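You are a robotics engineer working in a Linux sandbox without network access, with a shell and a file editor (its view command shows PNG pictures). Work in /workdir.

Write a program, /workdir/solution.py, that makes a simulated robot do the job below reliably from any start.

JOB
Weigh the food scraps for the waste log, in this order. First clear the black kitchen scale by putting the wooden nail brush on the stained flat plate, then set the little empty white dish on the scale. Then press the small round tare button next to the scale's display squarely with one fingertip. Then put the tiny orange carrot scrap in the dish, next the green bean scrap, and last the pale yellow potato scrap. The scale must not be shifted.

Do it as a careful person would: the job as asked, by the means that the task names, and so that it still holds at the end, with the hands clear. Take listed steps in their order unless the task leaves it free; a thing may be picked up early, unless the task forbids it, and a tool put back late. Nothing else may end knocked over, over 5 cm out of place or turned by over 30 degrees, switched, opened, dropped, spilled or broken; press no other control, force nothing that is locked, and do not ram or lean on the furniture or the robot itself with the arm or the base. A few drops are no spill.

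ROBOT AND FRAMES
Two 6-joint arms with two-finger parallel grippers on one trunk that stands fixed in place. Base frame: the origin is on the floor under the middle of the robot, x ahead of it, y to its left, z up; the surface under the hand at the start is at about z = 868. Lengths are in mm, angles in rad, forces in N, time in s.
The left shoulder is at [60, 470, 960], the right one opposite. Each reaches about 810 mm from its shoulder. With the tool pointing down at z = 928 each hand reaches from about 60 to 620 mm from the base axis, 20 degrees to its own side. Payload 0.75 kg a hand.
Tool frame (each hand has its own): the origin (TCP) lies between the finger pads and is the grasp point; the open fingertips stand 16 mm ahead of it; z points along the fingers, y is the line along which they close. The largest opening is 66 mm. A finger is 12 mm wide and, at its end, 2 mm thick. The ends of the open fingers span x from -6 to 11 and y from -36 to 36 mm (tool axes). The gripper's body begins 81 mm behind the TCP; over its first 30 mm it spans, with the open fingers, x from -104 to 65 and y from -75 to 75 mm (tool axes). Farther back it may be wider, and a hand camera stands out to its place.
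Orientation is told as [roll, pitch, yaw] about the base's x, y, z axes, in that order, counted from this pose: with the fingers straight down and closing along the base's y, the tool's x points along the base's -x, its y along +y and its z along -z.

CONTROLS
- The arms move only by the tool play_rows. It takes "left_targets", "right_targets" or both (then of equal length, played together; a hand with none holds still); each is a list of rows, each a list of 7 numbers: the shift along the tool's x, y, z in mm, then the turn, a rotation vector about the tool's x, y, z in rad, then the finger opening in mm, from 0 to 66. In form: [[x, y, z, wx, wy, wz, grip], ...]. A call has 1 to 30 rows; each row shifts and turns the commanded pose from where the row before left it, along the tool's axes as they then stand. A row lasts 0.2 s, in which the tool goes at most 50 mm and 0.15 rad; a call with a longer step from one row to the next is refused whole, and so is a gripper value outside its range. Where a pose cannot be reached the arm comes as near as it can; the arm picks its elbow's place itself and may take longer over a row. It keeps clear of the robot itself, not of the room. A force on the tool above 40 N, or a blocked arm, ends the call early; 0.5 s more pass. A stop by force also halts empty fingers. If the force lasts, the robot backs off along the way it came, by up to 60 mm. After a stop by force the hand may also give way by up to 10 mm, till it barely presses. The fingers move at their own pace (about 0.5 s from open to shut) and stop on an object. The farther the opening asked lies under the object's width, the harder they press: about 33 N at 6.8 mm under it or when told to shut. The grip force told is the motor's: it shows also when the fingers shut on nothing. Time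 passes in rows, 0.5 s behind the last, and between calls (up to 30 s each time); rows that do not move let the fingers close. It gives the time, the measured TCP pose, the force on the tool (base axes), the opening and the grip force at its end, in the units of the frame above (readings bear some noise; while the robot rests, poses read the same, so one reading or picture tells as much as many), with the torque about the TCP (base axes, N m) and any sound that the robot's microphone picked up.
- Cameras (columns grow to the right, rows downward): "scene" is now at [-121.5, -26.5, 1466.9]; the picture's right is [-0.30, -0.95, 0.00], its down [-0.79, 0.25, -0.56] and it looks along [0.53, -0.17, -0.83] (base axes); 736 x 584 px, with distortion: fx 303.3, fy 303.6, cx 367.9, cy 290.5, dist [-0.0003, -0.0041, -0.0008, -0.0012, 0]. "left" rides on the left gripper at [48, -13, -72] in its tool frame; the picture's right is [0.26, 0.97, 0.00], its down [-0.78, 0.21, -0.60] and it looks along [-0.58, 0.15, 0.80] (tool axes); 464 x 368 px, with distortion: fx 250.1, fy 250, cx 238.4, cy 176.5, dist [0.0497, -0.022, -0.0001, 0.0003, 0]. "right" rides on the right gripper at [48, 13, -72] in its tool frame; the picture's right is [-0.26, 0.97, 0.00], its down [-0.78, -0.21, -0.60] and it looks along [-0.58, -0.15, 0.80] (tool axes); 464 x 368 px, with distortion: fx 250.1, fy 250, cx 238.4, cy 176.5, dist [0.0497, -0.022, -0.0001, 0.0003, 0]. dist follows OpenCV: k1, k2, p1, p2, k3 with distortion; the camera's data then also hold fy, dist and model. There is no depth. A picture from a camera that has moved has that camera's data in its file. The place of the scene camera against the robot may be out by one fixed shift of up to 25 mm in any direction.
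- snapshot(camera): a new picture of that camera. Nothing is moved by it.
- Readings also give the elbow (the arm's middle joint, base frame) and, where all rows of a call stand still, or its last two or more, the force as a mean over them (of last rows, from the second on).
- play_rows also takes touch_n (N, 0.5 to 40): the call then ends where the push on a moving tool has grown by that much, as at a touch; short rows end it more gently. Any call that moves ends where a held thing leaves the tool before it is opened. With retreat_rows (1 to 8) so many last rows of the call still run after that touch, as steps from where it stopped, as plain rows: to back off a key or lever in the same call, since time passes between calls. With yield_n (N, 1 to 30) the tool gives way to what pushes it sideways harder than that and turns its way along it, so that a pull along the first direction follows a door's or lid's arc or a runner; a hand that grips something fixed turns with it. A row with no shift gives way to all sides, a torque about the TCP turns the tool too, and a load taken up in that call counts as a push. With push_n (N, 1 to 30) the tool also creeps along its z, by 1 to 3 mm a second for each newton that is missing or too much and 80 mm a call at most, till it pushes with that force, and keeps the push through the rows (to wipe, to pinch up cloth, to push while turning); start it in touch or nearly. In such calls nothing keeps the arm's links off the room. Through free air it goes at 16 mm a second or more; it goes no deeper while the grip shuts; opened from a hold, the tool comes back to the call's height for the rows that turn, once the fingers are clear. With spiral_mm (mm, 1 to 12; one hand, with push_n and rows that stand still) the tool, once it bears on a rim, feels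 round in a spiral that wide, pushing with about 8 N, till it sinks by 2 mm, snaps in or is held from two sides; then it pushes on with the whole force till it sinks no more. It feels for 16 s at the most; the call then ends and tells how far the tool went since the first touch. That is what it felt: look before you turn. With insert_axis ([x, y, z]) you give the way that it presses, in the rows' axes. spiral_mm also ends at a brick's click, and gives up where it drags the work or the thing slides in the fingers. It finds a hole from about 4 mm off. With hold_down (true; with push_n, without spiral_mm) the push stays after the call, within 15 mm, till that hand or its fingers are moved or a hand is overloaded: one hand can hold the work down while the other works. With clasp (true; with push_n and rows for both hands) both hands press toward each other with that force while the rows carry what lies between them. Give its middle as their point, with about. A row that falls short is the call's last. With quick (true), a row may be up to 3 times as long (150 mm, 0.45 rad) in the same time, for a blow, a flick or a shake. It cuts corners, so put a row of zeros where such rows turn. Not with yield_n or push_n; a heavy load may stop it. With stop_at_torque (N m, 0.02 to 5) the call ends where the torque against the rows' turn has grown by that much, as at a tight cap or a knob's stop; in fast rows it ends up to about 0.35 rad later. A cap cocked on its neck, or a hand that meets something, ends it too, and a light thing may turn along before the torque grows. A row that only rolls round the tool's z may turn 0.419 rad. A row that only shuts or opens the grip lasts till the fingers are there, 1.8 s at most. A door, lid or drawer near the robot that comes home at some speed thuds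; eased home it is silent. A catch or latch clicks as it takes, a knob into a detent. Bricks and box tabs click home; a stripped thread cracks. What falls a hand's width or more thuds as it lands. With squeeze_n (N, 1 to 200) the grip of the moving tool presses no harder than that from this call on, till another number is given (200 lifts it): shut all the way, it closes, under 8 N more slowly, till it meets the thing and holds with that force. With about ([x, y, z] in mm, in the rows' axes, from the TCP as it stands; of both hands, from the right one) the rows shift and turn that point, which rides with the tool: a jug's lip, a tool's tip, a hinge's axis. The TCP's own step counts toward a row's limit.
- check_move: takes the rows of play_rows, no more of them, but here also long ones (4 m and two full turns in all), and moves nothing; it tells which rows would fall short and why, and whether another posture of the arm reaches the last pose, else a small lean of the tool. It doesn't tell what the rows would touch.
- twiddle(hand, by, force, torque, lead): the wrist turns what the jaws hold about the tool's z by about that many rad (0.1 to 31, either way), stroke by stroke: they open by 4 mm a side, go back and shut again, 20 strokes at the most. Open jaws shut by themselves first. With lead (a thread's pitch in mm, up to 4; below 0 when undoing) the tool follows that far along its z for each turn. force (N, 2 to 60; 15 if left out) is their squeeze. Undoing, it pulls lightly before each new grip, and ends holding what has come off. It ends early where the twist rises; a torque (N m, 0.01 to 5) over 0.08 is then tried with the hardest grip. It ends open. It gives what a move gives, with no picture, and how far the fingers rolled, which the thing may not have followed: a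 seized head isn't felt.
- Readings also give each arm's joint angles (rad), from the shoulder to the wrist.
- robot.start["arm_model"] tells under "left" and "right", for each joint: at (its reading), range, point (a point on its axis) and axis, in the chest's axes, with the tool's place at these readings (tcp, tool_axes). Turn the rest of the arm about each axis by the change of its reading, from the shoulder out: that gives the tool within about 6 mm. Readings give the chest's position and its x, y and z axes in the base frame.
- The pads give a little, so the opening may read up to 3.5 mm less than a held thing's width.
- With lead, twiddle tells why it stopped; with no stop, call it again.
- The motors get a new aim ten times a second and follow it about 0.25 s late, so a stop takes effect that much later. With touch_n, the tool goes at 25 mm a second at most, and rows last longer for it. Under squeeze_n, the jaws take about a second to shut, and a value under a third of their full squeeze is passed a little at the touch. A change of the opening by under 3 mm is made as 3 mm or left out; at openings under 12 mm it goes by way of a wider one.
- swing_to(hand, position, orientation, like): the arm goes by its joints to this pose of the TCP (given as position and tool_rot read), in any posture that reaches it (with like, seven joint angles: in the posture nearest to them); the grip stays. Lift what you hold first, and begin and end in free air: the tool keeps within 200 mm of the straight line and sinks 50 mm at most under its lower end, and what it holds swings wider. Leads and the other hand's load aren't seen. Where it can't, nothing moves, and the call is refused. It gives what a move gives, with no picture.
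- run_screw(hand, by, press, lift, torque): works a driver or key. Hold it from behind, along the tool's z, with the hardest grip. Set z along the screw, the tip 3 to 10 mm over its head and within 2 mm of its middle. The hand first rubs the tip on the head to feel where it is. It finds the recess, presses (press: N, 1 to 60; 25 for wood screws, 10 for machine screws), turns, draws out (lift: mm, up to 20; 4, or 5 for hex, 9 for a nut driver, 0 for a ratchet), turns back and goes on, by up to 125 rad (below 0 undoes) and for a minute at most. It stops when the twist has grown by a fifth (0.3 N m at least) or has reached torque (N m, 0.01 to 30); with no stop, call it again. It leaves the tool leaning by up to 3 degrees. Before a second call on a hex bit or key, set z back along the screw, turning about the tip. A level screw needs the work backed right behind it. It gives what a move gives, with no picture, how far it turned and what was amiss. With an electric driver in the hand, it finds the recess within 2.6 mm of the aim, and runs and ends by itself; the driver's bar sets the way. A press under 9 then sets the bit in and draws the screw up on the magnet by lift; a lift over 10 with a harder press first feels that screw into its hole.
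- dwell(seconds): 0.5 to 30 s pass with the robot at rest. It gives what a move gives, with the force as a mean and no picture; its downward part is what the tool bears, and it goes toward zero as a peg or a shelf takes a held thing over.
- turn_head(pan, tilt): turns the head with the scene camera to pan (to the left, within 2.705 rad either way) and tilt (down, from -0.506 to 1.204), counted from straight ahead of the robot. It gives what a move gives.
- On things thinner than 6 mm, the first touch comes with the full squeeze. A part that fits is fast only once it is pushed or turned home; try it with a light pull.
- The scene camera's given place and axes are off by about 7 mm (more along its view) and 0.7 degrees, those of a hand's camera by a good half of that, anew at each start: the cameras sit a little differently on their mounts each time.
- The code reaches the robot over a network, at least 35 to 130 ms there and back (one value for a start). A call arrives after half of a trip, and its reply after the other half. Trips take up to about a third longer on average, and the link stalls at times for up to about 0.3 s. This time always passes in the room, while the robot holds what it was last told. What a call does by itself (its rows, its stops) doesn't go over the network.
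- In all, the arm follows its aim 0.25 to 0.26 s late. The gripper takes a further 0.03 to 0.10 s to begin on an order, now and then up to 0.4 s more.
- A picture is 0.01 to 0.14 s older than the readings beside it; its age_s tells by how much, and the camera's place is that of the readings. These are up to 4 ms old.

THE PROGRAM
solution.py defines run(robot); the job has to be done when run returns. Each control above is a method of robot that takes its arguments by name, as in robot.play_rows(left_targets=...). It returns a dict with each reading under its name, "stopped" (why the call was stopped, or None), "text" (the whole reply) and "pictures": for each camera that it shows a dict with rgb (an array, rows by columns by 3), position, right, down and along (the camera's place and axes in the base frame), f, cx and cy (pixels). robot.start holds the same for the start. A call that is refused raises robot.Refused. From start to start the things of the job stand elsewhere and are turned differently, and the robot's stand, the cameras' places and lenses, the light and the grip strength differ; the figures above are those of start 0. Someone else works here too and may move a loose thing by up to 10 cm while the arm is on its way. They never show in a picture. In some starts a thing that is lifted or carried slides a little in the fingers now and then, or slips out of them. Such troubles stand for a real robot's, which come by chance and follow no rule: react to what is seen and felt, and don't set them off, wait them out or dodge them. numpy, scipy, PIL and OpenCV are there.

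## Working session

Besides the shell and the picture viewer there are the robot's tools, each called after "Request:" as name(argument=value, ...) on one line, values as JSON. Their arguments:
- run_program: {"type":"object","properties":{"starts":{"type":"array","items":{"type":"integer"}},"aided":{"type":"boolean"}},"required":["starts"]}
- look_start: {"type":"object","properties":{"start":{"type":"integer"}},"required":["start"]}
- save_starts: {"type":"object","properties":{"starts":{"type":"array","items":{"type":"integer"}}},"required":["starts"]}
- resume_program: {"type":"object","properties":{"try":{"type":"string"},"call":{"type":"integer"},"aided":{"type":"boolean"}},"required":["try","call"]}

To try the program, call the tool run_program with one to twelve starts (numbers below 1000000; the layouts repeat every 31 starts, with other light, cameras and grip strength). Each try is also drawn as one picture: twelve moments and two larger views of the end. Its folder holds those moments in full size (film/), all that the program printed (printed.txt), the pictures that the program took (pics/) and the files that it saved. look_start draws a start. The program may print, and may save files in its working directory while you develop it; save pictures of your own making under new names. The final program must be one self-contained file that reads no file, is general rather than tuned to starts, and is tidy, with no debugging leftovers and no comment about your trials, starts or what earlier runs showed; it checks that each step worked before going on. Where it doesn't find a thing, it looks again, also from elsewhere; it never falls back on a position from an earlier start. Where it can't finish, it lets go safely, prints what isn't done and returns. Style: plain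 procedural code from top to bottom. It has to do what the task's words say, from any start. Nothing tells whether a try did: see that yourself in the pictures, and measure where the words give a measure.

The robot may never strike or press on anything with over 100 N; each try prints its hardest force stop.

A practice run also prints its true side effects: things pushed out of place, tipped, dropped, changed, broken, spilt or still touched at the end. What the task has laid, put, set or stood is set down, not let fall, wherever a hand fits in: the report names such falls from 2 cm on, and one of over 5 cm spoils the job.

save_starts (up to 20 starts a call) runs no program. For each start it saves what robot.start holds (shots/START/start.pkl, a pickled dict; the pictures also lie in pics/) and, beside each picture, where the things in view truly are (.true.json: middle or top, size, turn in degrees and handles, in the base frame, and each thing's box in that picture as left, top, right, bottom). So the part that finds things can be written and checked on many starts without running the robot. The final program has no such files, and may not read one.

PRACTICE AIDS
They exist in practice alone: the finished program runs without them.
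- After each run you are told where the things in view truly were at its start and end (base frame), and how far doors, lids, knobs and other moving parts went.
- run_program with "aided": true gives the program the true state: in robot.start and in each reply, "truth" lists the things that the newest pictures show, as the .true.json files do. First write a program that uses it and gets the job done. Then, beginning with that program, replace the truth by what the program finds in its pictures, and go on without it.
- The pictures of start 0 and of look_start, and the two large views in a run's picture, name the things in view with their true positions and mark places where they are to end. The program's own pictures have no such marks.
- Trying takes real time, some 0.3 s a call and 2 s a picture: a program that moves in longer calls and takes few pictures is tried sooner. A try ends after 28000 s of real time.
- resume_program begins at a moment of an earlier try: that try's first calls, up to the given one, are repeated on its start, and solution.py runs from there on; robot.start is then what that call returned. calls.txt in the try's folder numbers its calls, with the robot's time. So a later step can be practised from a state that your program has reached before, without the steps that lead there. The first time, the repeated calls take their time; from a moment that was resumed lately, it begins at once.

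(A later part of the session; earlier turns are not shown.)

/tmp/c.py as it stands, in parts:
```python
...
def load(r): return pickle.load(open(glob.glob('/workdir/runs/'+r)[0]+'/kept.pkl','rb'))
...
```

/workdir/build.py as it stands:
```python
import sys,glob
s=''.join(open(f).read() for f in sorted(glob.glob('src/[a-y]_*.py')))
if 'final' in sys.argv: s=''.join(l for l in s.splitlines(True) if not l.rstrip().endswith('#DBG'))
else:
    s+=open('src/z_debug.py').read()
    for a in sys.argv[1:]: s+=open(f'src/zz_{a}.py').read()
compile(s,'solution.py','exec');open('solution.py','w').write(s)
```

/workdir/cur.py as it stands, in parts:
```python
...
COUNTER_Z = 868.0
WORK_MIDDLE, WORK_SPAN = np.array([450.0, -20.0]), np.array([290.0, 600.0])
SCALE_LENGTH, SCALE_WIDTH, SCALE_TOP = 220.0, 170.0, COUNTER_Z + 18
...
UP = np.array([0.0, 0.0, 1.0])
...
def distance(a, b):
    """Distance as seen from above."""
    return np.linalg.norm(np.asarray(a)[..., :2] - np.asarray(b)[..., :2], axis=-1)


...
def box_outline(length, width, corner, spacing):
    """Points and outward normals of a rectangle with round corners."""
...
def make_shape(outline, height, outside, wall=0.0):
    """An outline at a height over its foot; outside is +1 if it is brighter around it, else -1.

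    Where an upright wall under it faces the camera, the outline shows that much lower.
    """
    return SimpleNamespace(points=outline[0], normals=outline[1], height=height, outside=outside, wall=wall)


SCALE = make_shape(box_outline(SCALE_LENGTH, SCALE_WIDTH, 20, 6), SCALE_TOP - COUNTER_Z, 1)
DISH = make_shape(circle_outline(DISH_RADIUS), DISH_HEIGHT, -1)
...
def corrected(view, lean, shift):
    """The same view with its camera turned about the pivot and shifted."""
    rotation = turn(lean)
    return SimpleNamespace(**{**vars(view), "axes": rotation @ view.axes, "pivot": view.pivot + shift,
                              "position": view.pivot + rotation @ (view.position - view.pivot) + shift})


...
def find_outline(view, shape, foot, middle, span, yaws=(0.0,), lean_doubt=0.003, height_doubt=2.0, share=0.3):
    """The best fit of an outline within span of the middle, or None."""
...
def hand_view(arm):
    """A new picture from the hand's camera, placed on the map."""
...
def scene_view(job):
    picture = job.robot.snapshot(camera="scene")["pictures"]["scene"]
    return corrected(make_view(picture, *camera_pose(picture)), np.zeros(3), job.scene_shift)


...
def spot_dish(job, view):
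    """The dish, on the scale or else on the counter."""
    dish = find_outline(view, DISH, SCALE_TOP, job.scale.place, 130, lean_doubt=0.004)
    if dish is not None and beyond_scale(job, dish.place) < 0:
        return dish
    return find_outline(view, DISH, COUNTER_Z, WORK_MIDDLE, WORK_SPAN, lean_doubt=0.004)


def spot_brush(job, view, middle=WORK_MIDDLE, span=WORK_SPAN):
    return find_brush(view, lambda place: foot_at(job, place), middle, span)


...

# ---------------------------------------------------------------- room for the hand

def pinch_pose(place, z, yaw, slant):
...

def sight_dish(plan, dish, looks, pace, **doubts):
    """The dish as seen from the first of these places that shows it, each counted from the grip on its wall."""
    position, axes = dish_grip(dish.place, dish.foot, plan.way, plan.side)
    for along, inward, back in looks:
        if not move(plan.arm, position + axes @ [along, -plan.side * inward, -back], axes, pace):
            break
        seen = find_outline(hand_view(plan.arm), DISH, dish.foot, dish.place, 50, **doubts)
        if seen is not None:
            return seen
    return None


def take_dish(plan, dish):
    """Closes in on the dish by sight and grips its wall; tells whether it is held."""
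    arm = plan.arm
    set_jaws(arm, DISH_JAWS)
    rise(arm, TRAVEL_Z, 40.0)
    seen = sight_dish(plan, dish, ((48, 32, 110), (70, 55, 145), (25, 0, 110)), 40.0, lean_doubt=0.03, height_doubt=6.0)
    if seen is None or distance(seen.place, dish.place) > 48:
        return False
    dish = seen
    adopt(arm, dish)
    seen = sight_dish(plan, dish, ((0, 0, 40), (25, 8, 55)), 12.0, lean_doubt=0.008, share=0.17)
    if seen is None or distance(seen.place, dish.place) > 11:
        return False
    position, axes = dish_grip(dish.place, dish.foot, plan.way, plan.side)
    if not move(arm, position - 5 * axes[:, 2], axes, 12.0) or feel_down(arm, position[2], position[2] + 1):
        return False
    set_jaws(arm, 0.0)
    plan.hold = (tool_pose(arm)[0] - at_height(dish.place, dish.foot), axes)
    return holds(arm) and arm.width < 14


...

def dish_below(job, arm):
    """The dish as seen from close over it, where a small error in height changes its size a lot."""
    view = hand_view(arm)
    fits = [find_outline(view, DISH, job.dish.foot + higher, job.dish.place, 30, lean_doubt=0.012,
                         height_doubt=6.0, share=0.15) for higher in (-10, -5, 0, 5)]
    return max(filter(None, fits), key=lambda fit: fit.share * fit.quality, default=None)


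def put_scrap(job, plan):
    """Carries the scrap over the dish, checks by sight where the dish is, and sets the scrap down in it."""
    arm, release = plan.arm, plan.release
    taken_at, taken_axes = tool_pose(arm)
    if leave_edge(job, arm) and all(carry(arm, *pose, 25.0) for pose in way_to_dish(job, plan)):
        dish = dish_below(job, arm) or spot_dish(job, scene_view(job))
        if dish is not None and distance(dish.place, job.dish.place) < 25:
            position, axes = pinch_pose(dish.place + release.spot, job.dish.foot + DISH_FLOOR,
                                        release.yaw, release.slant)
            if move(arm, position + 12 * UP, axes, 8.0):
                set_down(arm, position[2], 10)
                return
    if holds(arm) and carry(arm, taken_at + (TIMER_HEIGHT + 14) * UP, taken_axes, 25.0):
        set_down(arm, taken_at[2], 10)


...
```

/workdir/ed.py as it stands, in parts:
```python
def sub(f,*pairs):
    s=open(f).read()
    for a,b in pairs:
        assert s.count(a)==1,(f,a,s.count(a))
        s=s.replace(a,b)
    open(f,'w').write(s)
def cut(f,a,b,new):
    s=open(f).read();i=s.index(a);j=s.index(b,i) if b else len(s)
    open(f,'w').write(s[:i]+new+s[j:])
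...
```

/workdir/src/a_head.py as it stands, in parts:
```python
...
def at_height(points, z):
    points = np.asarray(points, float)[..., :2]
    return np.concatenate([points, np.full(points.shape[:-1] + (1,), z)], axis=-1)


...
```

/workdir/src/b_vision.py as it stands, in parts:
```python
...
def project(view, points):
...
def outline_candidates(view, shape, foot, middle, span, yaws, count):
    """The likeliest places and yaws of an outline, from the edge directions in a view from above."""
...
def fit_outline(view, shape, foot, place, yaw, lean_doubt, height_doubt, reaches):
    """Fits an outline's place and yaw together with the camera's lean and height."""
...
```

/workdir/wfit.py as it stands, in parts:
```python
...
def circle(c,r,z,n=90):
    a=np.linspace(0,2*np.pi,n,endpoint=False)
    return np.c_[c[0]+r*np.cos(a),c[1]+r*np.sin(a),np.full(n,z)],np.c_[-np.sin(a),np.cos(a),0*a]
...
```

```bash
cd /workdir && sed -n 25,165p src/d_job.py; cat ed.py; cat brief.py
```

```text
    return corrected(make_view(picture, *camera_pose(picture)), np.zeros(3), job.scene_shift)


def map_scale(job):
    """Finds the scale, whose known size also corrects the scene camera's height."""
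    for pan, tilt in ((0.0, 0.9), (0.3, 0.8), (-0.3, 0.8), (0.0, 1.1)):
        job.robot.turn_head(pan=pan, tilt=tilt)
        view = scene_view(job)
        first = find_outline(view, SCALE, COUNTER_Z, WORK_MIDDLE, WORK_SPAN,
                             np.radians(np.arange(-60, 61, 3)), height_doubt=20.0)
        if first is not None:
            second = fit_outline(corrected(view, np.zeros(3), first.shift), SCALE, COUNTER_Z,
                                 first.place, first.yaw, 0.003, 20.0, (3, 2, 2))
            second.shift = second.shift + first.shift
            job.scale = max(first, second, key=lambda fit: fit.share)
            job.scene_shift = job.scale.shift
            log('scale', job.scale.place, np.degrees(job.scale.yaw), job.scale.shift[2], job.scale.quality)  #DBG
            anchor(job)  #DBG
            return
    raise Trouble("the scale was not found")


def refresh_map(job, view):
    """Follows the timer and the scale, and tells if the scale no longer stands where it did."""
    timer = find_timer(view)
    job.timer = job.timer if timer is None else timer
    scale = fit_outline(view, SCALE, COUNTER_Z, job.scale.place, job.scale.yaw, 0.003, 2.0, (3, 2, 2))
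    if scale.share < 0.6:
        scale = find_outline(view, SCALE, COUNTER_Z, job.scale.place, 120,
                             job.scale.yaw + np.radians(np.arange(-30, 31, 3)), share=scale.share + 0.2) or scale
    if scale.share > 0.55 and distance(scale.place, job.scale.place) > 10:
        print(f"The scale has shifted by {distance(scale.place, job.scale.place):.0f} mm.")
        job.scale = scale


def look_from(arm, place, height, back, yaw=None, slant=0.0):
    """Brings the hand's camera over the counter so that it sees the place ahead of the fingertips."""
    yaw = 0.5 * outward(arm, place) if yaw is None else yaw
    axes = tool_axes(yaw, slant * heading(yaw))
    travel(arm, within_reach(arm, at_height(place[:2] - back * heading(yaw), COUNTER_Z + height), axes), axes)
    set_jaws(arm, OPEN)
    return hand_view(arm)


def calibrate_camera(job, arm):
    """Finds how the hand's camera sits on its mount, from the fingers against the bright counter."""
    side = np.sign(arm.shoulder[1])
    best = 0.0
    for ahead, aside, height in ((30, 230, 130), (90, 200, 110), (0, 290, 110), (120, 270, 150)):
        place = job.scale.place + [ahead, side * aside]
        travel(arm, within_reach(arm, at_height(place, COUNTER_Z + height), tool_axes(0.0)), tool_axes(0.0))
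        picture = arm.robot.snapshot(camera=arm.hand)["pictures"][arm.hand]
        view, quality = fit_mount(make_view(picture, *arm.told_mount), arm.width)
        log('mount', arm.hand, quality, view.position - arm.told_mount[0], np.degrees(turn_vector(view.axes @ arm.told_mount[1].T)))  #DBG
        if quality > best:
            best, arm.mount = quality, (view.position, view.axes)
        if best > 0.85:
            break
    if best < 0.5:
        raise Trouble(f"the {arm.hand} camera does not show its fingers clearly")


def adopt(arm, fit):
    """Takes over the lean and shift that an outline's fit has shown for this arm."""
    arm.lean = arm.lean + turn(-outward(arm, tool_pose(arm)[0]) * UP) @ fit.lean
    arm.shift = arm.shift + fit.shift
    log('adopt', arm.hand, 'q %.2f share %.2f' % (fit.quality, fit.share), 'lean', np.degrees(arm.lean), 'shift', arm.shift, 'vs truth', arm.shift + TRUE['offset'], 'dyaw', np.degrees(fit.yaw))  #DBG


def fit_scale(job, view, lean_doubt, height_doubt):
    """The fit whose lean and shift bring the scale in a hand's view onto the map, or None."""
    if job.dish is not None:
        rim = at_height(job.dish.place + circle_outline(DISH_RADIUS + 8)[0], job.dish.foot + DISH_HEIGHT)
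        cv2.fillConvexPoly(view.free, cv2.convexHull(np.round(project(view, rim)).astype(np.int32)), 0)
    fit = find_outline(view, SCALE, COUNTER_Z, job.scale.place, 70,
                       job.scale.yaw + np.radians(np.arange(-10, 11, 2)), lean_doubt, height_doubt)
    if fit is not None:
        twist, pivot = job.scale.yaw - fit.yaw, view.pivot[:2]
        fit.lean = turn_vector(turn(twist * UP) @ turn(fit.lean))
        fit.shift[:2] = job.scale.place - pivot - spin(fit.place - pivot, twist)
    return fit


def register(job, arm):
    """Ties the arm to the map by a look at the scale."""
    for height, back, turned in ((190, 75, 0.0), (160, 60, 0.5), (210, 100, -0.5), (170, 40, 1.0)):
        yaw = (0.5 + turned) * outward(arm, job.scale.place)
        fit = fit_scale(job, look_from(arm, job.scale.place, height, back, yaw), 0.06, 10.0)
        if fit is not None and fit.share > 0.4:
            adopt(arm, fit)
            return
    raise Trouble(f"the {arm.hand} camera does not find the scale")


def search(job, find, what, near=None):
    """Looks for a thing with the scene camera, then with the hands' cameras.

    These look near a likely place, at a slant under the dish's rim, and all over the counter.
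    """
    for arm in job.arms:
        park(arm)
    view = scene_view(job)
    refresh_map(job, view)
    found = find(view)
    sweep = [(np.array([ahead, job.scale.place[1] + aside]), 200, 50)
             for aside in (-230, 230, 0, -400, 400) for ahead in (400, 280, 520)]
    under_rim = [] if job.dish is None else [(job.dish.place - 140 * heading(yaw), 100, 0, yaw, 0.5)
                                             for yaw in (1.4, 0.6, 2.1, -1.4, -0.6, -2.1)]
    for place, *pose in ([] if near is None else [(near, 200, 50)]) + sweep[:1] + under_rim + sweep[1:]:
        if found is not None:
            break
        arm = nearest_arm(job, place)
        make_room(job, arm)
        found = find(look_from(arm, place, *pose))
    if found is None:
        raise Trouble(f"the {what} was not found")
    return found


def nearest_arm(job, place):
    return min(job.arms, key=lambda arm: distance(arm.shoulder, place))


def make_room(job, arm):
    for other in job.arms:
        if other is not arm:
            park(other)


def spot_plate(view):
    return find_outline(view, PLATE, COUNTER_Z, WORK_MIDDLE, WORK_SPAN, lean_doubt=0.004)


def spot_dish(job, view):
    """The dish, on the scale or else on the counter."""
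    dish = find_outline(view, DISH, SCALE_TOP, job.scale.place, 130, lean_doubt=0.004)
    if dish is not None and beyond_scale(job, dish.place) < 0:
        return dish
    return find_outline(view, DISH, COUNTER_Z, WORK_MIDDLE, WORK_SPAN, lean_doubt=0.004)


def sub(f,*pairs):
    s=open(f).read()
    for a,b in pairs:
        assert s.count(a)==1,(f,a,s.count(a))
        s=s.replace(a,b)
    open(f,'w').write(s)
def cut(f,a,b,new):
    s=open(f).read();i=s.index(a);j=s.index(b,i) if b else len(s)
    open(f,'w').write(s[:i]+new+s[j:])
A,B,C,D,E=['src/'+n for n in ('a_head.py','b_vision.py','c_arms.py','d_job.py','e_rest.py')]
import sys,glob,re
for d in sorted(sum([glob.glob(f'runs/{a}*') for a in sys.argv[1:]],[])):
    L=[l[2:].rstrip() for l in open(d+'/log.txt') if l[0]=='0']
    o=[]
    for l in L:
        l=re.sub(r' +',' ',l);n,t,r=l.split(' ',2)
        if r.startswith('play'):
            if 'heard' in r and 'stopped' not in r: o.append(n+' '+r[r.index('heard'):][:40])
            elif 'left the tool' in r: o.append(n+' SLIP z'+re.findall(r'\[(.*?)\]',r)[0].split()[2])
            else: o.append(n+' !!'+r[:200])
        elif ' None' in r or 'False' in r or 'CRASH' in r: o.append(n+' '+r[:40])
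        elif r.startswith('brush plan'): o.append('BP'+r[10:].split(']')[0]+']')
        elif r.startswith('brush grip'): o.append('bg '+r.split()[2])
        elif r.startswith('dish plan'): o.append('DP '+r.split()[2])
        elif r.startswith(('dish carried','dish set')): o.append(r.split()[1]+' t'+(re.findall(r'tilt (\d+)',r) or ['?'])[0])
        elif r.startswith('scrap plan'): m=re.search(r'plan (\w+) \[(.*?)\].*room (\S+)',r);o.append('SP %s sl%s room %s'%(m[1][0],'/'.join(m[2].split()[2:]),m[3]))
        elif r.startswith('off'): o.append('off '+' '.join(re.findall(r'\[.*?\]',r)[:2]))
        elif r.startswith(('INJECT','uncover','tie EDGE')): o.append(r.replace('tie ',''))
        elif r.startswith('pinch'): o.append(r)
        elif r.startswith('text'): o.append(r)
        elif r.startswith('z fix'): o.append('zf '+r.split()[2])
        elif r.startswith('no touch') and 'left' not in r: o.append(n+' notouch')
    print(d[5:],' | '.join(o));print()
```

```bash
cd /workdir && ls runs | tail -40; ls runs/*/kept.pkl | wc -l; cat /tmp/w.py; nproc; df -h . | tail -1
```

```text
033_start147
039_start1002
039_start1012
039_start1013
039_start1041
039_start1048
039_start1050
039_start1056
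039_start1061
039_start1076
039_start1078
039_start1096
039_start1097
040_start1076
040_start14
040_start19
040_start2
040_start21
040_start8
041_start2015
041_start2017
041_start2023
041_start2025
041_start2027
041_start2029
041_start2030
041_start2034
041_start2036
041_start2037
041_start2043
041_start2044
042_start2015
042_start2025
042_start2030
042_start2044
043_start2044
044_start2044
045_start2015
045_start2044
045_start37
140
import pickle,sys,cv2,glob,numpy as np,re
sys.path.insert(0,'/workdir')
from cur import *
from multiprocessing import Pool
def V(k):
    v=SimpleNamespace(**k);v.rgb=v.rgb.astype(np.float32);v.free=v.free.astype(np.float32);v.gray=cv2.GaussianBlur(v.rgb.mean(axis=2),(0,0),0.7);return v
WALLS=(0,6,10,14,18)
def one(run):
    K=pickle.load(open(run+'/kept.pkl','rb'))
    m=re.search(r'scale \[(.*?)\] (\S+)',open(run+'/log.txt').read())
    if not m: return []
    place,yaw=np.array(m[1].split(),float),np.radians(float(m[2]))
    out=[]
    for k in [k for k in K if k['fn']=='register'][:2]+[k for k in K if k['fn']=='map_scale'][:1]:
        v=V(k);r=[]
        for w in WALLS:
            SCALE.wall=w
            if k['cam']=='scene': f=find_outline(v,SCALE,COUNTER_Z,place,30,yaw+np.radians([-3,0,3]),height_doubt=20.)
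            else: f=find_outline(v,SCALE,COUNTER_Z,place,70,yaw+np.radians(np.arange(-10,11,2)),0.06,10.)
            r.append((0,0,0) if f is None else (f.quality,f.share,f.shift[2]))
        out.append((run[5:],k['cam'],np.array(r)))
    return out
if __name__=='__main__':
    cv2.setNumThreads(1)
    runs=[r for r in sorted(glob.glob('runs/02[5-8]_start*')+glob.glob('runs/04[025]_start*'))]
    R=sum(Pool(2).map(one,runs),[]);np.set_printoptions(precision=2,suppress=True,linewidth=200)
    for cam in ('left','right','scene'):
        A=np.array([r[2] for r in R if r[1]==cam]);print(cam,len(A),'q mean',A[...,0].mean(0),'q p10',np.percentile(A[...,0],10,axis=0),'min',A[...,0].min(0),'z',A[...,2].mean(0),A[...,2].std(0))
    for r in R:
        if r[1]!='scene' and r[2][0,0]<0.88: print(r[0],r[1],r[2][:,0])
2
/dev/vda        252G   20G   62G  24% /
```

```bash
cd /workdir && cat > /tmp/e1.py <<'EOF'
from ed import *
sub(A,("SCALE = make_shape(box_outline(SCALE_LENGTH, SCALE_WIDTH, 20, 6), SCALE_TOP - COUNTER_Z, 1)","SCALE = make_shape(box_outline(SCALE_LENGTH, SCALE_WIDTH, 20, 6), SCALE_TOP - COUNTER_Z, 1, wall=14.0)"))
EOF
PYTHONPATH=.:$PYTHONPATH python3 /tmp/e1.py && python3 build.py final && cp solution.py cur.py
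cat > /tmp/collect.py <<'EOF'
import pickle,glob,numpy as np
out=[]
for f in sorted(glob.glob('runs/*/kept.pkl')):
    run=f.split('/')[1]
    if int(run[:3])<15: continue
    try: K=pickle.load(open(f,'rb'))
    except Exception as e: print(f,e); continue
    for i,k in enumerate(K):
        if k['fn'] in('take_dish','sight_dish') and 'tablet dish' in k['truth']:
            k['run']=run;k['i']=i;out.append(k)
pickle.dump(out,open('/tmp/dishviews.pkl','wb'));print(len(out))
from collections import Counter
print(Counter(k['run'][:3] for k in out))
print(np.round(sorted(k['position'][2] for k in out))[::8])
EOF
python3 /tmp/collect.py; grep -n "dish\|adopt" runs/045_start2015/log.txt | grep -v "^.*moved" | head -50
```

```text
334
Counter({'025': 45, '028': 36, '027': 35, '023': 30, '018': 27, '024': 26, '015': 24, '026': 21, '040': 20, '042': 19, '029': 14, '045': 13, '016': 12, '017': 12})
[ 950.  962.  966.  967.  968.  969.  970.  970.  971.  972.  973.  975.
  984.  995.  998. 1001. 1003. 1003. 1004. 1005. 1005. 1006. 1007. 1008.
 1009. 1011. 1027. 1057. 1059. 1062. 1064. 1065. 1067. 1067. 1068. 1068.
 1069. 1070. 1071. 1072. 1074. 1088.]
13:0 #8 15s adopt left q 0.85 share 0.61 lean [-1.2 -0.7 -5.2] shift [-13.6  -4.2  -2.8] vs truth [  1.1 -13.1  -2.8] dyaw 9.46 
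22:0 #13 28s adopt right q 0.95 share 0.81 lean [-0.3  0.6 -1.9] shift [-11.9   7.5   3.1] vs truth [ 2.7 -1.5  3.1] dyaw 6.11 
70:0 #42 71s dish e[-5.5 -3.2] 868.00 off pan 194.74 
71:0 #42 71s dish plan left -50.17 53.37 
75:1 #45 79s pic 14 left sight_dish 
76:0 #45 79s dish seen None 
79:1 #47 81s pic 15 left sight_dish 
80:0 #47 81s dish seen None 
83:1 #49 83s pic 16 left sight_dish 
84:0 #49 83s dish seen None 
91:0 #53 91s dish e[-5.5 -3.2] 868.00 off pan 194.79 
92:0 #53 91s dish plan left -50.17 53.37 
96:1 #56 98s pic 18 left sight_dish 
97:0 #56 98s dish seen None 
100:1 #58 99s pic 19 left sight_dish 
101:0 #58 99s dish seen (e[ -1.1 -11.8] 0.80) 
102:0 #58 99s adopt left q 0.99 share 0.80 lean [-0.4  0.9 -5.2] shift [-13.6  -4.2   3.6] vs truth [  1.1 -13.1   3.6] dyaw 8.21 
105:1 #60 105s pic 20 left sight_dish 
106:0 #60 105s dish still ([-0.4 -3.7] 0.20) 
113:1 #65 109s pic 21 left take_dish 
116:0 #66 112s dish grip 8.50 [-2.6 -0.4  1.1] 
121:0 #68 116s dish width 0.10 [392.5  52.1] 
124:0 #69 117s dish width 0.10 [388.   32.6] 
127:1 #71 121s pic 22 left put_dish 
128:1 #72 121s pic 23 scene put_dish 
129:0 #72 121s dish carried [344.0, -121.0, 915.0] tilt 10 z [885.0, 945.0] 
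144:1 #85 131s pic 24 left put_dish 
145:0 #85 131s dish set [346.0, -121.0, 902.0] tilt 2 z [884.0, 920.0] 
154:0 #90 142s dish e[3.  0.8] 886.00 off pan 17.96 
156:1 #91 142s END {'nail brush': ([631.0, -131.0, 891.0], 0), 'used plate': ([640.0, -128.0, 878.0], 0), 'tablet dish': ([346.0, -121.0, 901.0], 0), 'kitchen scale pan': (None, None), 'kitchen scale tare button': ([242.0, -199.0, 887.0], None), 'carrot scrap': ([324.0, -388.0, 871.0], 9), 'bean scrap': ([388.0, -303.0, 871.0], 14), 'potato scrap': ([405.0, -484.0, 871.0], 11), 'kitchen scale': ([324.0, -138.0, 877.0], 0), 'dial': ([290.0, -454.0, 916.0], None), 'kitchen timer': ([290.0, -454.0, 885.0], 0), 'top bench drawer unit drawer': ([468.0, 100.0, 744.0], None), 'second bench drawer unit drawer': ([468.0, 100.0, 609.0], None), 'red stop button': ([809.0, 187.0, 936.0], None), 'fork': ([891.0, -427.0, 890.0], 1), 'green wash button': ([809.0, 228.0, 936.0], None)} 
```

```bash
cd /workdir && cat > /tmp/d1.py <<'EOF'
import pickle,sys,cv2,glob,numpy as np,re,time
sys.path.insert(0,'/workdir')
from cur import *
from multiprocessing import Pool
def V(k):
    v=SimpleNamespace(**{a:k[a] for a in ('rgb','free','position','axes','pivot','focal','centre','dist')});v.rgb=v.rgb.astype(np.float32);v.free=v.free.astype(np.float32);v.gray=cv2.GaussianBlur(v.rgb.mean(axis=2),(0,0),0.7);return v
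K=[k for k in pickle.load(open('/tmp/dishviews.pkl','rb')) if k['position'][2]>1045]
def multi(v,place,hs,**kw):
    fits=[]
    for h in hs:
        f=find_outline(corrected(v,np.zeros(3),h*UP),DISH,COUNTER_Z,place,50,**kw)
        if f is not None: f.shift=f.shift+h*UP;fits.append(f)
    return max(fits,key=lambda f:f.share*f.quality,default=None)
def one(i):
    k=K[i];rng=np.random.default_rng(i)
    place=np.array(k['truth']['tablet dish']['centre'][:2])-k['offset'][:2]
    out=[]
    for pert in (0,1):
        v=V(k)
        if pert: v=corrected(v,np.r_[rng.normal(0,0.025,2),0],np.r_[0,0,rng.normal(0,6)])
        r=[]
        for hs in ((0,),(0,-9,9),(0,-6,6,-12,12)):
            t=time.process_time();f=multi(v,place,hs,lean_doubt=0.03,height_doubt=6.);t=time.process_time()-t
            r.append((0,0,99,0,t) if f is None else (f.quality,f.share,np.linalg.norm(f.place-place),f.shift[2],t))
        out.append(r)
    return out
if __name__=='__main__':
    cv2.setNumThreads(1)
    R=np.array(Pool(2).map(one,range(len(K))));np.set_printoptions(precision=2,suppress=True,linewidth=200)
    print(R.shape)
    for p in (0,1):
        print('pert',p,'fail',(R[:,p,:,0]==0).sum(0),'q<.85',(R[:,p,:,0]<.85).sum(0),'t',R[:,p,:,4].mean(0))
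    for k,r in zip(K,R):
        if r[:,:,0].min()<0.85: print(k['run'],k['i'],'q',r[0,:,0],r[1,:,0],'z',r[0,:,3],'d',r[0,:,2])
EOF
python3 /tmp/d1.py
```

```text
(123, 2, 3, 5)
pert 0 fail [15  9  9] q<.85 [21 11 11] t [0.33 1.   1.67]
pert 1 fail [26 10  9] q<.85 [45 17 14] t [0.34 1.03 1.69]
015_start16 15 q [1. 1. 1.] [0.68 1.   1.  ] z [-4.63 -4.63 -4.63] d [1.69 1.69 1.69]
015_start17 22 q [0.98 0.98 0.98] [0.74 0.96 1.  ] z [-4.1 -4.1 -4.1] d [4.45 4.45 4.45]
017_start20 18 q [1.   1.   1.02] [0.8 0.8 1. ] z [-1.15 -1.15 -0.23] d [2.36 2.36 2.19]
017_start21 14 q [1. 1. 1.] [0.74 1.   0.98] z [-0.14 -0.14 -0.14] d [3.88 3.88 3.88]
017_start22 14 q [1. 1. 1.] [0.7 1.  1. ] z [-2.42 -2.42 -2.42] d [5.99 5.99 5.99]
018_start23 14 q [0.78 0.78 0.82] [0.82 0.82 0.82] z [0.48 0.48 1.83] d [8.68 8.68 7.66]
018_start28 14 q [0.98 0.98 1.02] [0.   0.98 0.98] z [-2.14 -2.14 -3.2 ] d [3.1  3.1  4.19]
018_start30 14 q [0.98 1.   1.02] [0.59 1.   0.98] z [-0.42  0.09  0.38] d [4.09 4.04 4.05]
018_start9 14 q [0.89 1.   1.  ] [0.   1.02 1.  ] z [3.17 5.69 5.46] d [7.56 6.37 6.48]
023_start15 14 q [0.87 0.91 0.87] [0.67 0.72 0.73] z [-5.32 -6.22 -6.86] d [5.49 5.6  5.2 ]
023_start19 127 q [0.8 0.8 0.8] [0.67 0.8  0.8 ] z [-13.99 -13.99 -13.99] d [2.93 2.93 2.93]
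023_start9 14 q [0.83 0.96 0.96] [0.83 0.96 0.96] z [2.42 6.02 5.93] d [7.9  5.87 5.92]
023_start9 97 q [0.73 0.94 0.96] [0.   0.6  0.76] z [-14.89 -18.03 -18.69] d [30.17 12.74 12.91]
024_start1 14 q [0.   0.98 1.  ] [1. 1. 1.] z [0.   2.58 2.67] d [99.    0.76  0.78]
024_start1 19 q [0.   0.98 0.98] [0.   0.98 0.98] z [0.   0.88 1.17] d [99.    0.82  0.88]
024_start9 14 q [1. 1. 1.] [0. 1. 1.] z [2.79 2.79 2.79] d [7.36 7.36 7.36]
025_start31 14 q [0.82 0.85 0.88] [0.8  0.83 0.85] z [-2.4   3.56 -0.31] d [12.96  6.7  12.48]
025_start33 17 q [0.96 0.96 0.96] [0.   0.96 0.96] z [1.6 1.6 1.6] d [4.18 4.18 4.18]
025_start38 14 q [0.98 0.98 0.98] [0.   0.98 0.98] z [-5.62 -5.62 -5.62] d [2.35 2.35 2.35]
025_start39 18 q [1.   1.02 1.  ] [0.76 1.   1.  ] z [-2.77 -2.43 -2.77] d [7.17 7.18 7.17]
025_start42 17 q [0.76 0.94 0.96] [0.   0.7  0.94] z [2.08 6.25 6.03] d [7.45 4.21 4.29]
025_start43 14 q [1. 1. 1.] [0. 1. 1.] z [-4.75 -4.75 -4.75] d [2.46 2.46 2.46]
026_start10 35 q [1.   1.02 1.  ] [0. 1. 1.] z [-3.03 -6.59 -3.03] d [1.69 2.14 1.69]
026_start22 14 q [1. 1. 1.] [0. 1. 1.] z [-2.26 -2.26 -2.26] d [6.68 6.68 6.68]
026_start27 14 q [1.   1.   1.02] [0. 1. 1.] z [-1.43 -1.43 -3.54] d [5.64 5.64 7.27]
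026_start36 14 q [0.98 0.98 0.98] [0.68 0.98 1.  ] z [-6.24 -6.24 -6.24] d [4.61 4.61 4.61]
027_start35 14 q [0.98 0.98 0.98] [0.75 0.98 0.98] z [-2.21 -2.21 -2.21] d [6. 6. 6.]
027_start52 14 q [0.98 1.   1.  ] [0.74 0.98 1.  ] z [-1.63 -0.47 -0.68] d [4.65 4.39 4.45]
028_start40 14 q [1. 1. 1.] [0. 1. 1.] z [3.39 3.39 3.39] d [3.45 3.45 3.45]
028_start57 15 q [1. 1. 1.] [0.   0.98 1.02] z [-0.7 -0.7 -0.7] d [1.08 1.08 1.08]
028_start61 14 q [0.98 1.   1.  ] [0.65 0.98 1.  ] z [0.9  1.99 1.7 ] d [2.61 2.74 2.72]
029_start57 18 q [0.98 1.   1.  ] [0.   0.98 1.02] z [-1.23 -0.98 -1.12] d [1.8  1.88 1.82]
029_start60 14 q [1.   1.02 1.  ] [0.66 1.   1.  ] z [-3.7  -5.89 -3.7 ] d [6.04 5.77 6.04]
040_start21 14 q [0.94 0.94 0.94] [0.67 0.9  0.94] z [-0.24 -0.24 -0.24] d [4.21 4.21 4.21]
042_start2015 14 q [0. 0. 0.] [0. 0. 0.] z [0. 0. 0.] d [99. 99. 99.]
042_start2015 16 q [0. 0. 0.] [0. 0. 0.] z [0. 0. 0.] d [99. 99. 99.]
042_start2015 18 q [0. 0. 0.] [0. 0. 0.] z [0. 0. 0.] d [99. 99. 99.]
042_start2015 20 q [0. 0. 0.] [0. 0. 0.] z [0. 0. 0.] d [99. 99. 99.]
042_start2015 22 q [0. 0. 0.] [0. 0. 0.] z [0. 0. 0.] d [99. 99. 99.]
042_start2015 24 q [0. 0. 0.] [0. 0. 0.] z [0. 0. 0.] d [99. 99. 99.]
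042_start2015 26 q [0. 0. 0.] [0. 0. 0.] z [0. 0. 0.] d [99. 99. 99.]
042_start2015 28 q [0. 0. 0.] [0. 0. 0.] z [0. 0. 0.] d [99. 99. 99.]
045_start2015 14 q [0.   1.   1.02] [1. 1. 1.] z [0.   9.14 8.51] d [99.   13.98 13.93]
045_start2015 15 q [0.   0.94 0.96] [0.   0.   0.79] z [0.   9.47 9.4 ] d [99.   11.95 12.15]
045_start2015 16 q [0. 0. 0.] [0. 0. 0.] z [0. 0. 0.] d [99. 99. 99.]
045_start2015 18 q [0.   0.98 1.  ] [0.   0.89 1.  ] z [0.   9.28 9.42] d [99.   14.04 14.02]
045_start2015 19 q [0. 1. 1.] [0.68 1.   1.  ] z [0.   9.37 7.66] d [99.   12.03 11.9 ]
```

```bash
cd /workdir && cat > /tmp/d2.py <<'EOF'
import sys;sys.path.insert(0,'/tmp')
from d1 import *
np.set_printoptions(precision=2,suppress=True,linewidth=200)
T=[]
for k in K:
    if (k['run'],k['i']) in (('042_start2015',14),('045_start2015',16),('018_start23',14),('023_start19',127)):
        place=np.array(k['truth']['tablet dish']['centre'][:2])-k['offset'][:2];v=V(k)
        best=[]
        for h in (-18,-12,-6,0,6,12,18,24):
          for lx in (-0.04,0,0.04):
            for ly in (-0.04,0,0.04):
                vv=corrected(v,np.array([lx,ly,0]),h*UP)
                for p,y in outline_candidates(vv,DISH,COUNTER_Z,place,50,(0.,),2):
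                    f=fit_outline(vv,DISH,COUNTER_Z,p,y,0.03,6.,(8,6,4,3,2));best.append((f.share*f.quality,h,lx,ly,f))
        best.sort(key=lambda b:-b[0])
        for s,h,lx,ly,f in best[:3]: print(k['run'],k['i'],'%.2f %.2f'%(f.share,f.quality),h+f.shift[2],np.degrees([lx+f.lean[0],ly+f.lean[1]]),f.place-place)
        f=best[0][-1];im=k['rgb'][...,::-1].copy()
        for p in project(f.view,at_height(f.place+DISH.points,COUNTER_Z+DISH.height)): cv2.circle(im,tuple(np.round(p).astype(int)),1,(0,160,0),-1)
        for p in project(v,at_height(place+DISH.points,COUNTER_Z+DISH.height)): cv2.circle(im,tuple(np.round(p).astype(int)),1,(0,0,220),-1)
        T.append(im)
cv2.imwrite('v/a.png',np.vstack([np.hstack(T[:2]),np.hstack(T[2:])]))
EOF
python3 /tmp/d2.py; grep "adopt" runs/042_start2015/log.txt
```

```text
018_start23 14 0.49 0.90 3.7186836943772086 [0.11 1.64] [-5.92 -3.35]
018_start23 14 0.49 0.86 4.559752752713763 [0.37 1.7 ] [-5.64 -2.83]
018_start23 14 0.47 0.86 1.047176094297666 [-0.43  1.24] [-6.49 -4.41]
023_start19 127 0.48 0.86 -15.721374703174925 [0.8  0.12] [-0.54 -3.09]
023_start19 127 0.48 0.84 -15.645189815323581 [0.93 0.22] [-0.93 -2.59]
023_start19 127 0.48 0.84 -12.865732802021423 [1.29 0.57] [-0.24 -2.54]
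042_start2015 14 0.29 0.79 14.35327972489766 [-3.74 -4.21] [ 18.28 -26.58]
042_start2015 14 0.29 0.76 17.571623524433 [-4.35 -3.1 ] [ 17.92 -27.49]
042_start2015 14 0.28 0.74 19.65451889807743 [-2.52 -4.13] [ 20.41 -25.08]
045_start2015 16 0.27 0.73 19.333731218032092 [-3.9  -2.86] [ 18.21 -26.92]
045_start2015 16 0.24 0.67 19.811421438660332 [-3.58 -3.12] [ 18.91 -26.49]
045_start2015 16 0.24 0.63 25.204579261985405 [-3.07 -2.41] [ 20.12 -26.07]
0 #8 15s adopt left q 0.75 share 0.54 lean [-1.1 -0.7 -5. ] shift [-14.4  -4.4  -2.3] vs truth [  0.2 -13.7  -2.3] dyaw 9.28 
0 #13 28s adopt right q 0.97 share 0.84 lean [-0.3  0.6 -1.7] shift [-11.5   7.6   3.2] vs truth [ 3.1 -1.7  3.2] dyaw 6.05 
```

View /workdir/v/a.png

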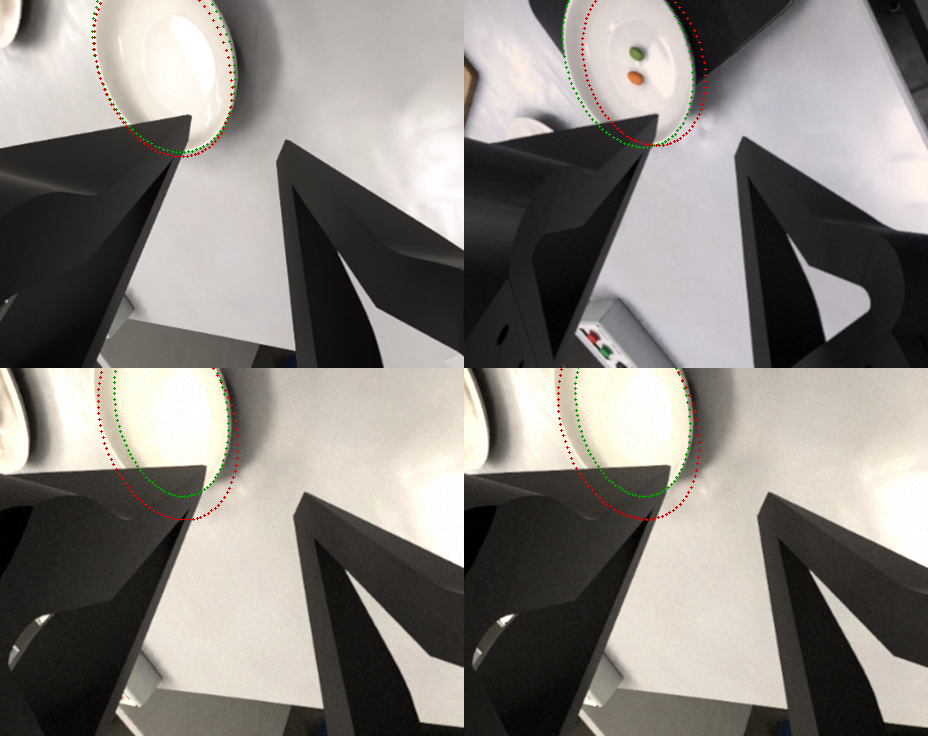

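```bash
cd /workdir && grep -h "dish still" runs/0[2-4]*/log.txt | sed 's/.*dish still//' | python3 -c "
import sys,re,numpy as np
R=[]
for l in sys.stdin:
    n=re.findall(r'-?\d+\.?\d*',l)
    R.append([np.hypot(float(n[0]),float(n[1])),float(n[2])] if len(n)>=3 else [99,0])
R=np.array(R);print(len(R));print(np.round(np.sort(R[:,0])[::-1][:25],1));print(np.sort(R[:,1])[:25])"; grep -n "dish seen\|dish still\|adopt\|dish grip" runs/045_start37/log.txt runs/045_start2044/log.txt
```

```text
85
[99.  99.  99.  99.  99.  99.  69.6 67.3 50.3  8.9  8.2  8.   7.8  6.9
  6.7  5.9  5.9  5.8  5.   5.   4.9  4.9  4.8  4.7  4.7]
[0.   0.   0.   0.   0.   0.   0.2  0.2  0.21 0.23 0.23 0.24 0.26 0.27
 0.27 0.27 0.27 0.28 0.28 0.29 0.29 0.29 0.3  0.3  0.3 ]
runs/045_start37/log.txt:13:0 #8 18s adopt left q 0.86 share 0.72 lean [-2.8 -2.3  1.1] shift [-14.7 -24.    4.2] vs truth [-6.  -7.1  4.2] dyaw -13.60 
runs/045_start37/log.txt:22:0 #13 31s adopt right q 0.90 share 0.76 lean [-1.5 -0.8 -1.5] shift [ -8.5 -12.8  -0.4] vs truth [ 0.2  4.1 -0.4] dyaw -10.94 
runs/045_start37/log.txt:80:0 #49 89s dish seen (e[1.8 3.1] 0.78) 
runs/045_start37/log.txt:81:0 #49 89s adopt left q 0.99 share 0.78 lean [-3.3 -1.8  1.1] shift [-14.7 -24.    2.2] vs truth [-6.  -7.1  2.2] dyaw 0.05 
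runs/045_start37/log.txt:85:0 #51 93s dish still ([-7.3 -5.1] 0.21) 
runs/045_start37/log.txt:95:0 #57 100s dish grip 8.00 [-0.3  1.8  0.4] 
runs/045_start2044/log.txt:13:0 #8 19s adopt left q 0.97 share 0.87 lean [-4.7 -1.3  1.2] shift [-23.8  17.3   5.1] vs truth [-2.3 -1.1  5.1] dyaw -1.24 
runs/045_start2044/log.txt:22:0 #13 31s adopt right q 0.90 share 0.83 lean [-3.  -0.1 -1.9] shift [-25.   20.5   0.9] vs truth [-3.6  2.   0.9] dyaw 1.90 
runs/045_start2044/log.txt:78:0 #47 84s dish seen (e[ 1.6 -7. ] 0.83) 
runs/045_start2044/log.txt:79:0 #47 84s adopt left q 0.97 share 0.83 lean [-4.8 -0.8  1.2] shift [-23.8  17.3   1.7] vs truth [-2.3 -1.1  1.7] dyaw 0.02 
runs/045_start2044/log.txt:83:0 #49 88s dish still ([-4.9 -3.3] 0.40) 
runs/045_start2044/log.txt:93:0 #55 96s dish grip 8.20 [-0.   0.3 -0.4] 
```

```bash
cd /workdir && for f in $(grep -l "dish still None" runs/0[2-4]*/log.txt); do echo $f; grep "dish seen\|dish still\|dish grip\| dish e\|INJECT" $f | cut -c1-110 | head -12; done
```

```text
runs/024_start19/log.txt
0 #48 85s dish e[ 0.8 -2.2] 868.00 off pan 291.94 
0 #51 94s dish seen (e[-1.3 -1.5] 0.54) 
0 #53 97s dish still None 
0 #58 108s dish e[-0.4 -1.7] 868.00 off pan 201.70 
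0 #61 114s dish seen (e[-1.2 -3. ] 0.58) 
0 #63 118s dish still ([-3.6 -4.6] 0.31) 
0 #70 125s dish grip 8.40 [-0.1  1.1 -0.1] 
0 #99 160s dish e[3.3 0.7] 886.00 off pan 7.91 
0 #126 198s dish e[3.3 0.7] 886.00 off pan 7.95 
0 #127 198s dish e[3.4 0.7] 886.00 off pan 7.95 
0 #150 232s INJECT carrot 79.63 
0 #157 246s dish e[3.3 0.7] 886.00 off pan 7.91 
runs/025_start33/log.txt
0 #47 80s dish e[-5.7 -5.1] 868.00 off pan 239.60 
0 #50 89s dish seen (e[-3.  -2.8] 0.50) 
0 #52 92s dish still None 
0 #57 102s dish e[-6.6 -5.7] 868.00 off pan 238.89 
0 #60 109s dish seen (e[-3.5 -2.2] 0.53) 
0 #62 113s dish still ([-4.6 -5.1] 0.36) 
0 #67 119s dish grip 7.00 [-0.5  0.7 -0.5] 
0 #96 156s dish e[-1.6 -0.3] 886.00 off pan 10.77 
0 #123 192s dish e[-2.2  0.1] 886.00 off pan 10.16 
0 #124 192s dish e[-2.3  0.1] 886.00 off pan 10.05 
0 #167 253s dish e[-2.1  0.5] 886.00 off pan 11.44 
0 #168 253s dish e[-2.   0.5] 886.00 off pan 11.49 
runs/025_start37/log.txt
0 #50 86s dish e[-3.2 -3.2] 868.00 off pan 226.76 
0 #53 94s dish seen (e[1.9 3.4] 0.50) 
0 #55 98s dish still None 
0 #60 108s dish e[-3.4 -3.2] 868.00 off pan 226.75 
0 #63 115s dish seen (e[1.8 2.7] 0.50) 
0 #65 118s dish still None 
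0 #70 129s dish e[-3.3 -3.1] 868.00 off pan 226.82 
0 #73 135s dish seen (e[2.  2.9] 0.50) 
0 #75 139s dish still ([-6.7 -4.3] 0.27) 
0 #81 146s dish grip 7.30 [-0.4  2.3 -0.4] 
0 #105 176s dish e[0.4 1.5] 886.00 off pan 10.85 
0 #132 213s dish e[0.6 1.6] 886.00 off pan 10.98 
runs/029_start57/log.txt
0 #46 78s dish e[-4.3 -8.3] 868.00 off pan 171.91 
0 #49 87s dish seen (e[-0.7  0.8] 0.58) 
0 #51 90s dish still None 
0 #56 101s dish e[ -6.9 -11.9] 868.00 off pan 217.31 
0 #59 110s dish seen (e[0.2 1.8] 0.57) 
0 #61 114s dish still ([1.2 2.2] 0.34) 
0 #67 120s dish grip 7.00 [-0.8  1.1 -0.6] 
0 #89 147s dish e[-3.2 -3.9] 886.00 off pan 2.49 
0 #102 174s dish e[-1.6 -3.1] 886.00 off pan 32.08 
0 #116 203s dish e[-1.6 -3. ] 886.00 off pan 2.77 
0 #129 234s dish e[-3.9 -3.6] 886.00 off pan 33.56 
0 #141 261s dish e[-4.1 -3.9] 886.00 off pan 3.81 
runs/042_start2044/log.txt
0 #49 81s dish e[-5.3 -4.7] 868.00 off pan 230.38 
0 #52 89s dish seen (e[ 0.9 -8.1] 0.56) 
0 #54 92s dish still None 
0 #59 102s dish e[-4.4 -3.2] 868.00 off pan 212.94 
0 #62 109s dish seen (e[-0.4 -8.7] 0.59) 
0 #64 113s dish still ([-3.8 -2.3] 0.42) 
0 #70 119s dish grip 8.20 [-1.5  0.2  1.1] 
0 #93 148s dish e[3.4 0.1] 886.00 off pan 9.01 
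0 #120 182s dish e[3.8 0.1] 886.00 off pan 9.36 
0 #121 182s dish e[4.1 0.1] 886.00 off pan 9.57 
0 #182 260s dish e[ 4.  -0.2] 886.00 off pan 12.12 
0 #183 260s dish e[ 4.  -0.1] 886.00 off pan 12.07 
```

```bash
cd /workdir && cat > /tmp/e2.py <<'EOF'
from ed import *
sub(D,('''# ---------------------------------------------------------------- room for the hand
''','''# ---------------------------------------------------------------- room for the hand
'''),
('''def spot_brush(job, view, middle=WORK_MIDDLE, span=WORK_SPAN):
''','''def spot_dish_close(view, dish, span, heights, **doubts):
    """The dish in a hand's view, where a small error in the camera's height changes its size a lot."""
    fits = []
    for higher in heights:
        fit = find_outline(corrected(view, np.zeros(3), higher * UP), DISH, dish.foot, dish.place, span, **doubts)
        if fit is not None:
            fit.shift = fit.shift + higher * UP
            fits.append(fit)
    return max(fits, key=lambda fit: fit.share * fit.quality, default=None)


def spot_brush(job, view, middle=WORK_MIDDLE, span=WORK_SPAN):
'''),
('''def sight_dish(plan, dish, looks, pace, **doubts):''','''def sight_dish(plan, dish, looks, pace, heights, **doubts):'''),
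('''        seen = find_outline(hand_view(plan.arm), DISH, dish.foot, dish.place, 50, **doubts)
''','''        seen = spot_dish_close(hand_view(plan.arm), dish, 50, heights, **doubts)
'''),
('''    seen = sight_dish(plan, dish, ((48, 32, 110), (70, 55, 145), (25, 0, 110)), 40.0, lean_doubt=0.03, height_doubt=6.0)
''','''    seen = sight_dish(plan, dish, ((48, 32, 110), (70, 55, 145), (25, 0, 110)), 40.0, (0, -8, 8),
                      lean_doubt=0.03, height_doubt=6.0)
'''),
('''((0, 0, 40), (25, 8, 55)), 12.0, lean_doubt=0.008, share=0.17)
    if seen is None or distance(seen.place, dish.place) > 11:''','''((0, 0, 40), (25, 8, 55)), 12.0, (0,), lean_doubt=0.008, share=0.17)
    if seen is None or distance(seen.place, dish.place) > 12:'''))
cut(E,'def dish_below(job, arm):','def put_scrap(job, plan):','')
sub(E,('''        dish = dish_below(job, arm) or spot_dish(job, scene_view(job))
''','''        dish = spot_dish_close(hand_view(arm), job.dish, 30, (-5, 0, 5, 10), lean_doubt=0.012, height_doubt=6.0,
                               share=0.15) or spot_dish(job, scene_view(job))
'''))
EOF
PYTHONPATH=.:$PYTHONPATH python3 /tmp/e2.py && python3 build.py final && cp solution.py cur.py && awk 'length>120' solution.py; python3 /tmp/unused.py; python3 build.py; sed -n '/^def put_scrap/,/^def uncover/p' src/e_rest.py
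```

```text
unused top ['run']
unused attrs set()
def put_scrap(job, plan):
    """Carries the scrap over the dish, checks by sight where the dish is, and sets the scrap down in it."""
    arm, release = plan.arm, plan.release
    taken_at, taken_axes = tool_pose(arm)
    log('way', [p[0] for p in way_to_dish(job, plan)])  #DBG
    if leave_edge(job, arm) and all(carry(arm, *pose, 25.0) for pose in way_to_dish(job, plan)):
        dish = spot_dish_close(hand_view(arm), job.dish, 30, (-5, 0, 5, 10), lean_doubt=0.012, height_doubt=6.0,
                               share=0.15) or spot_dish(job, scene_view(job))
        log('dish under', dish and (dish.place - job.dish.place, dish.share, dish.foot - dish.shift[2]))  #DBG
        if dish is not None and distance(dish.place, job.dish.place) < 25:
            position, axes = pinch_pose(dish.place + release.spot, job.dish.foot + DISH_FLOOR,
                                        release.yaw, release.slant)
            if move(arm, position + 12 * UP, axes, 8.0):
                set_down(arm, position[2], 10)
                log('release at', tool_pose(arm)[0] - position, arm.width, 'spot', release.spot); hand_view(arm)  #DBG
                return
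    if holds(arm) and carry(arm, taken_at + (TIMER_HEIGHT + 14) * UP, taken_axes, 25.0):
        set_down(arm, taken_at[2], 10)


def uncover(job, scrap):
```

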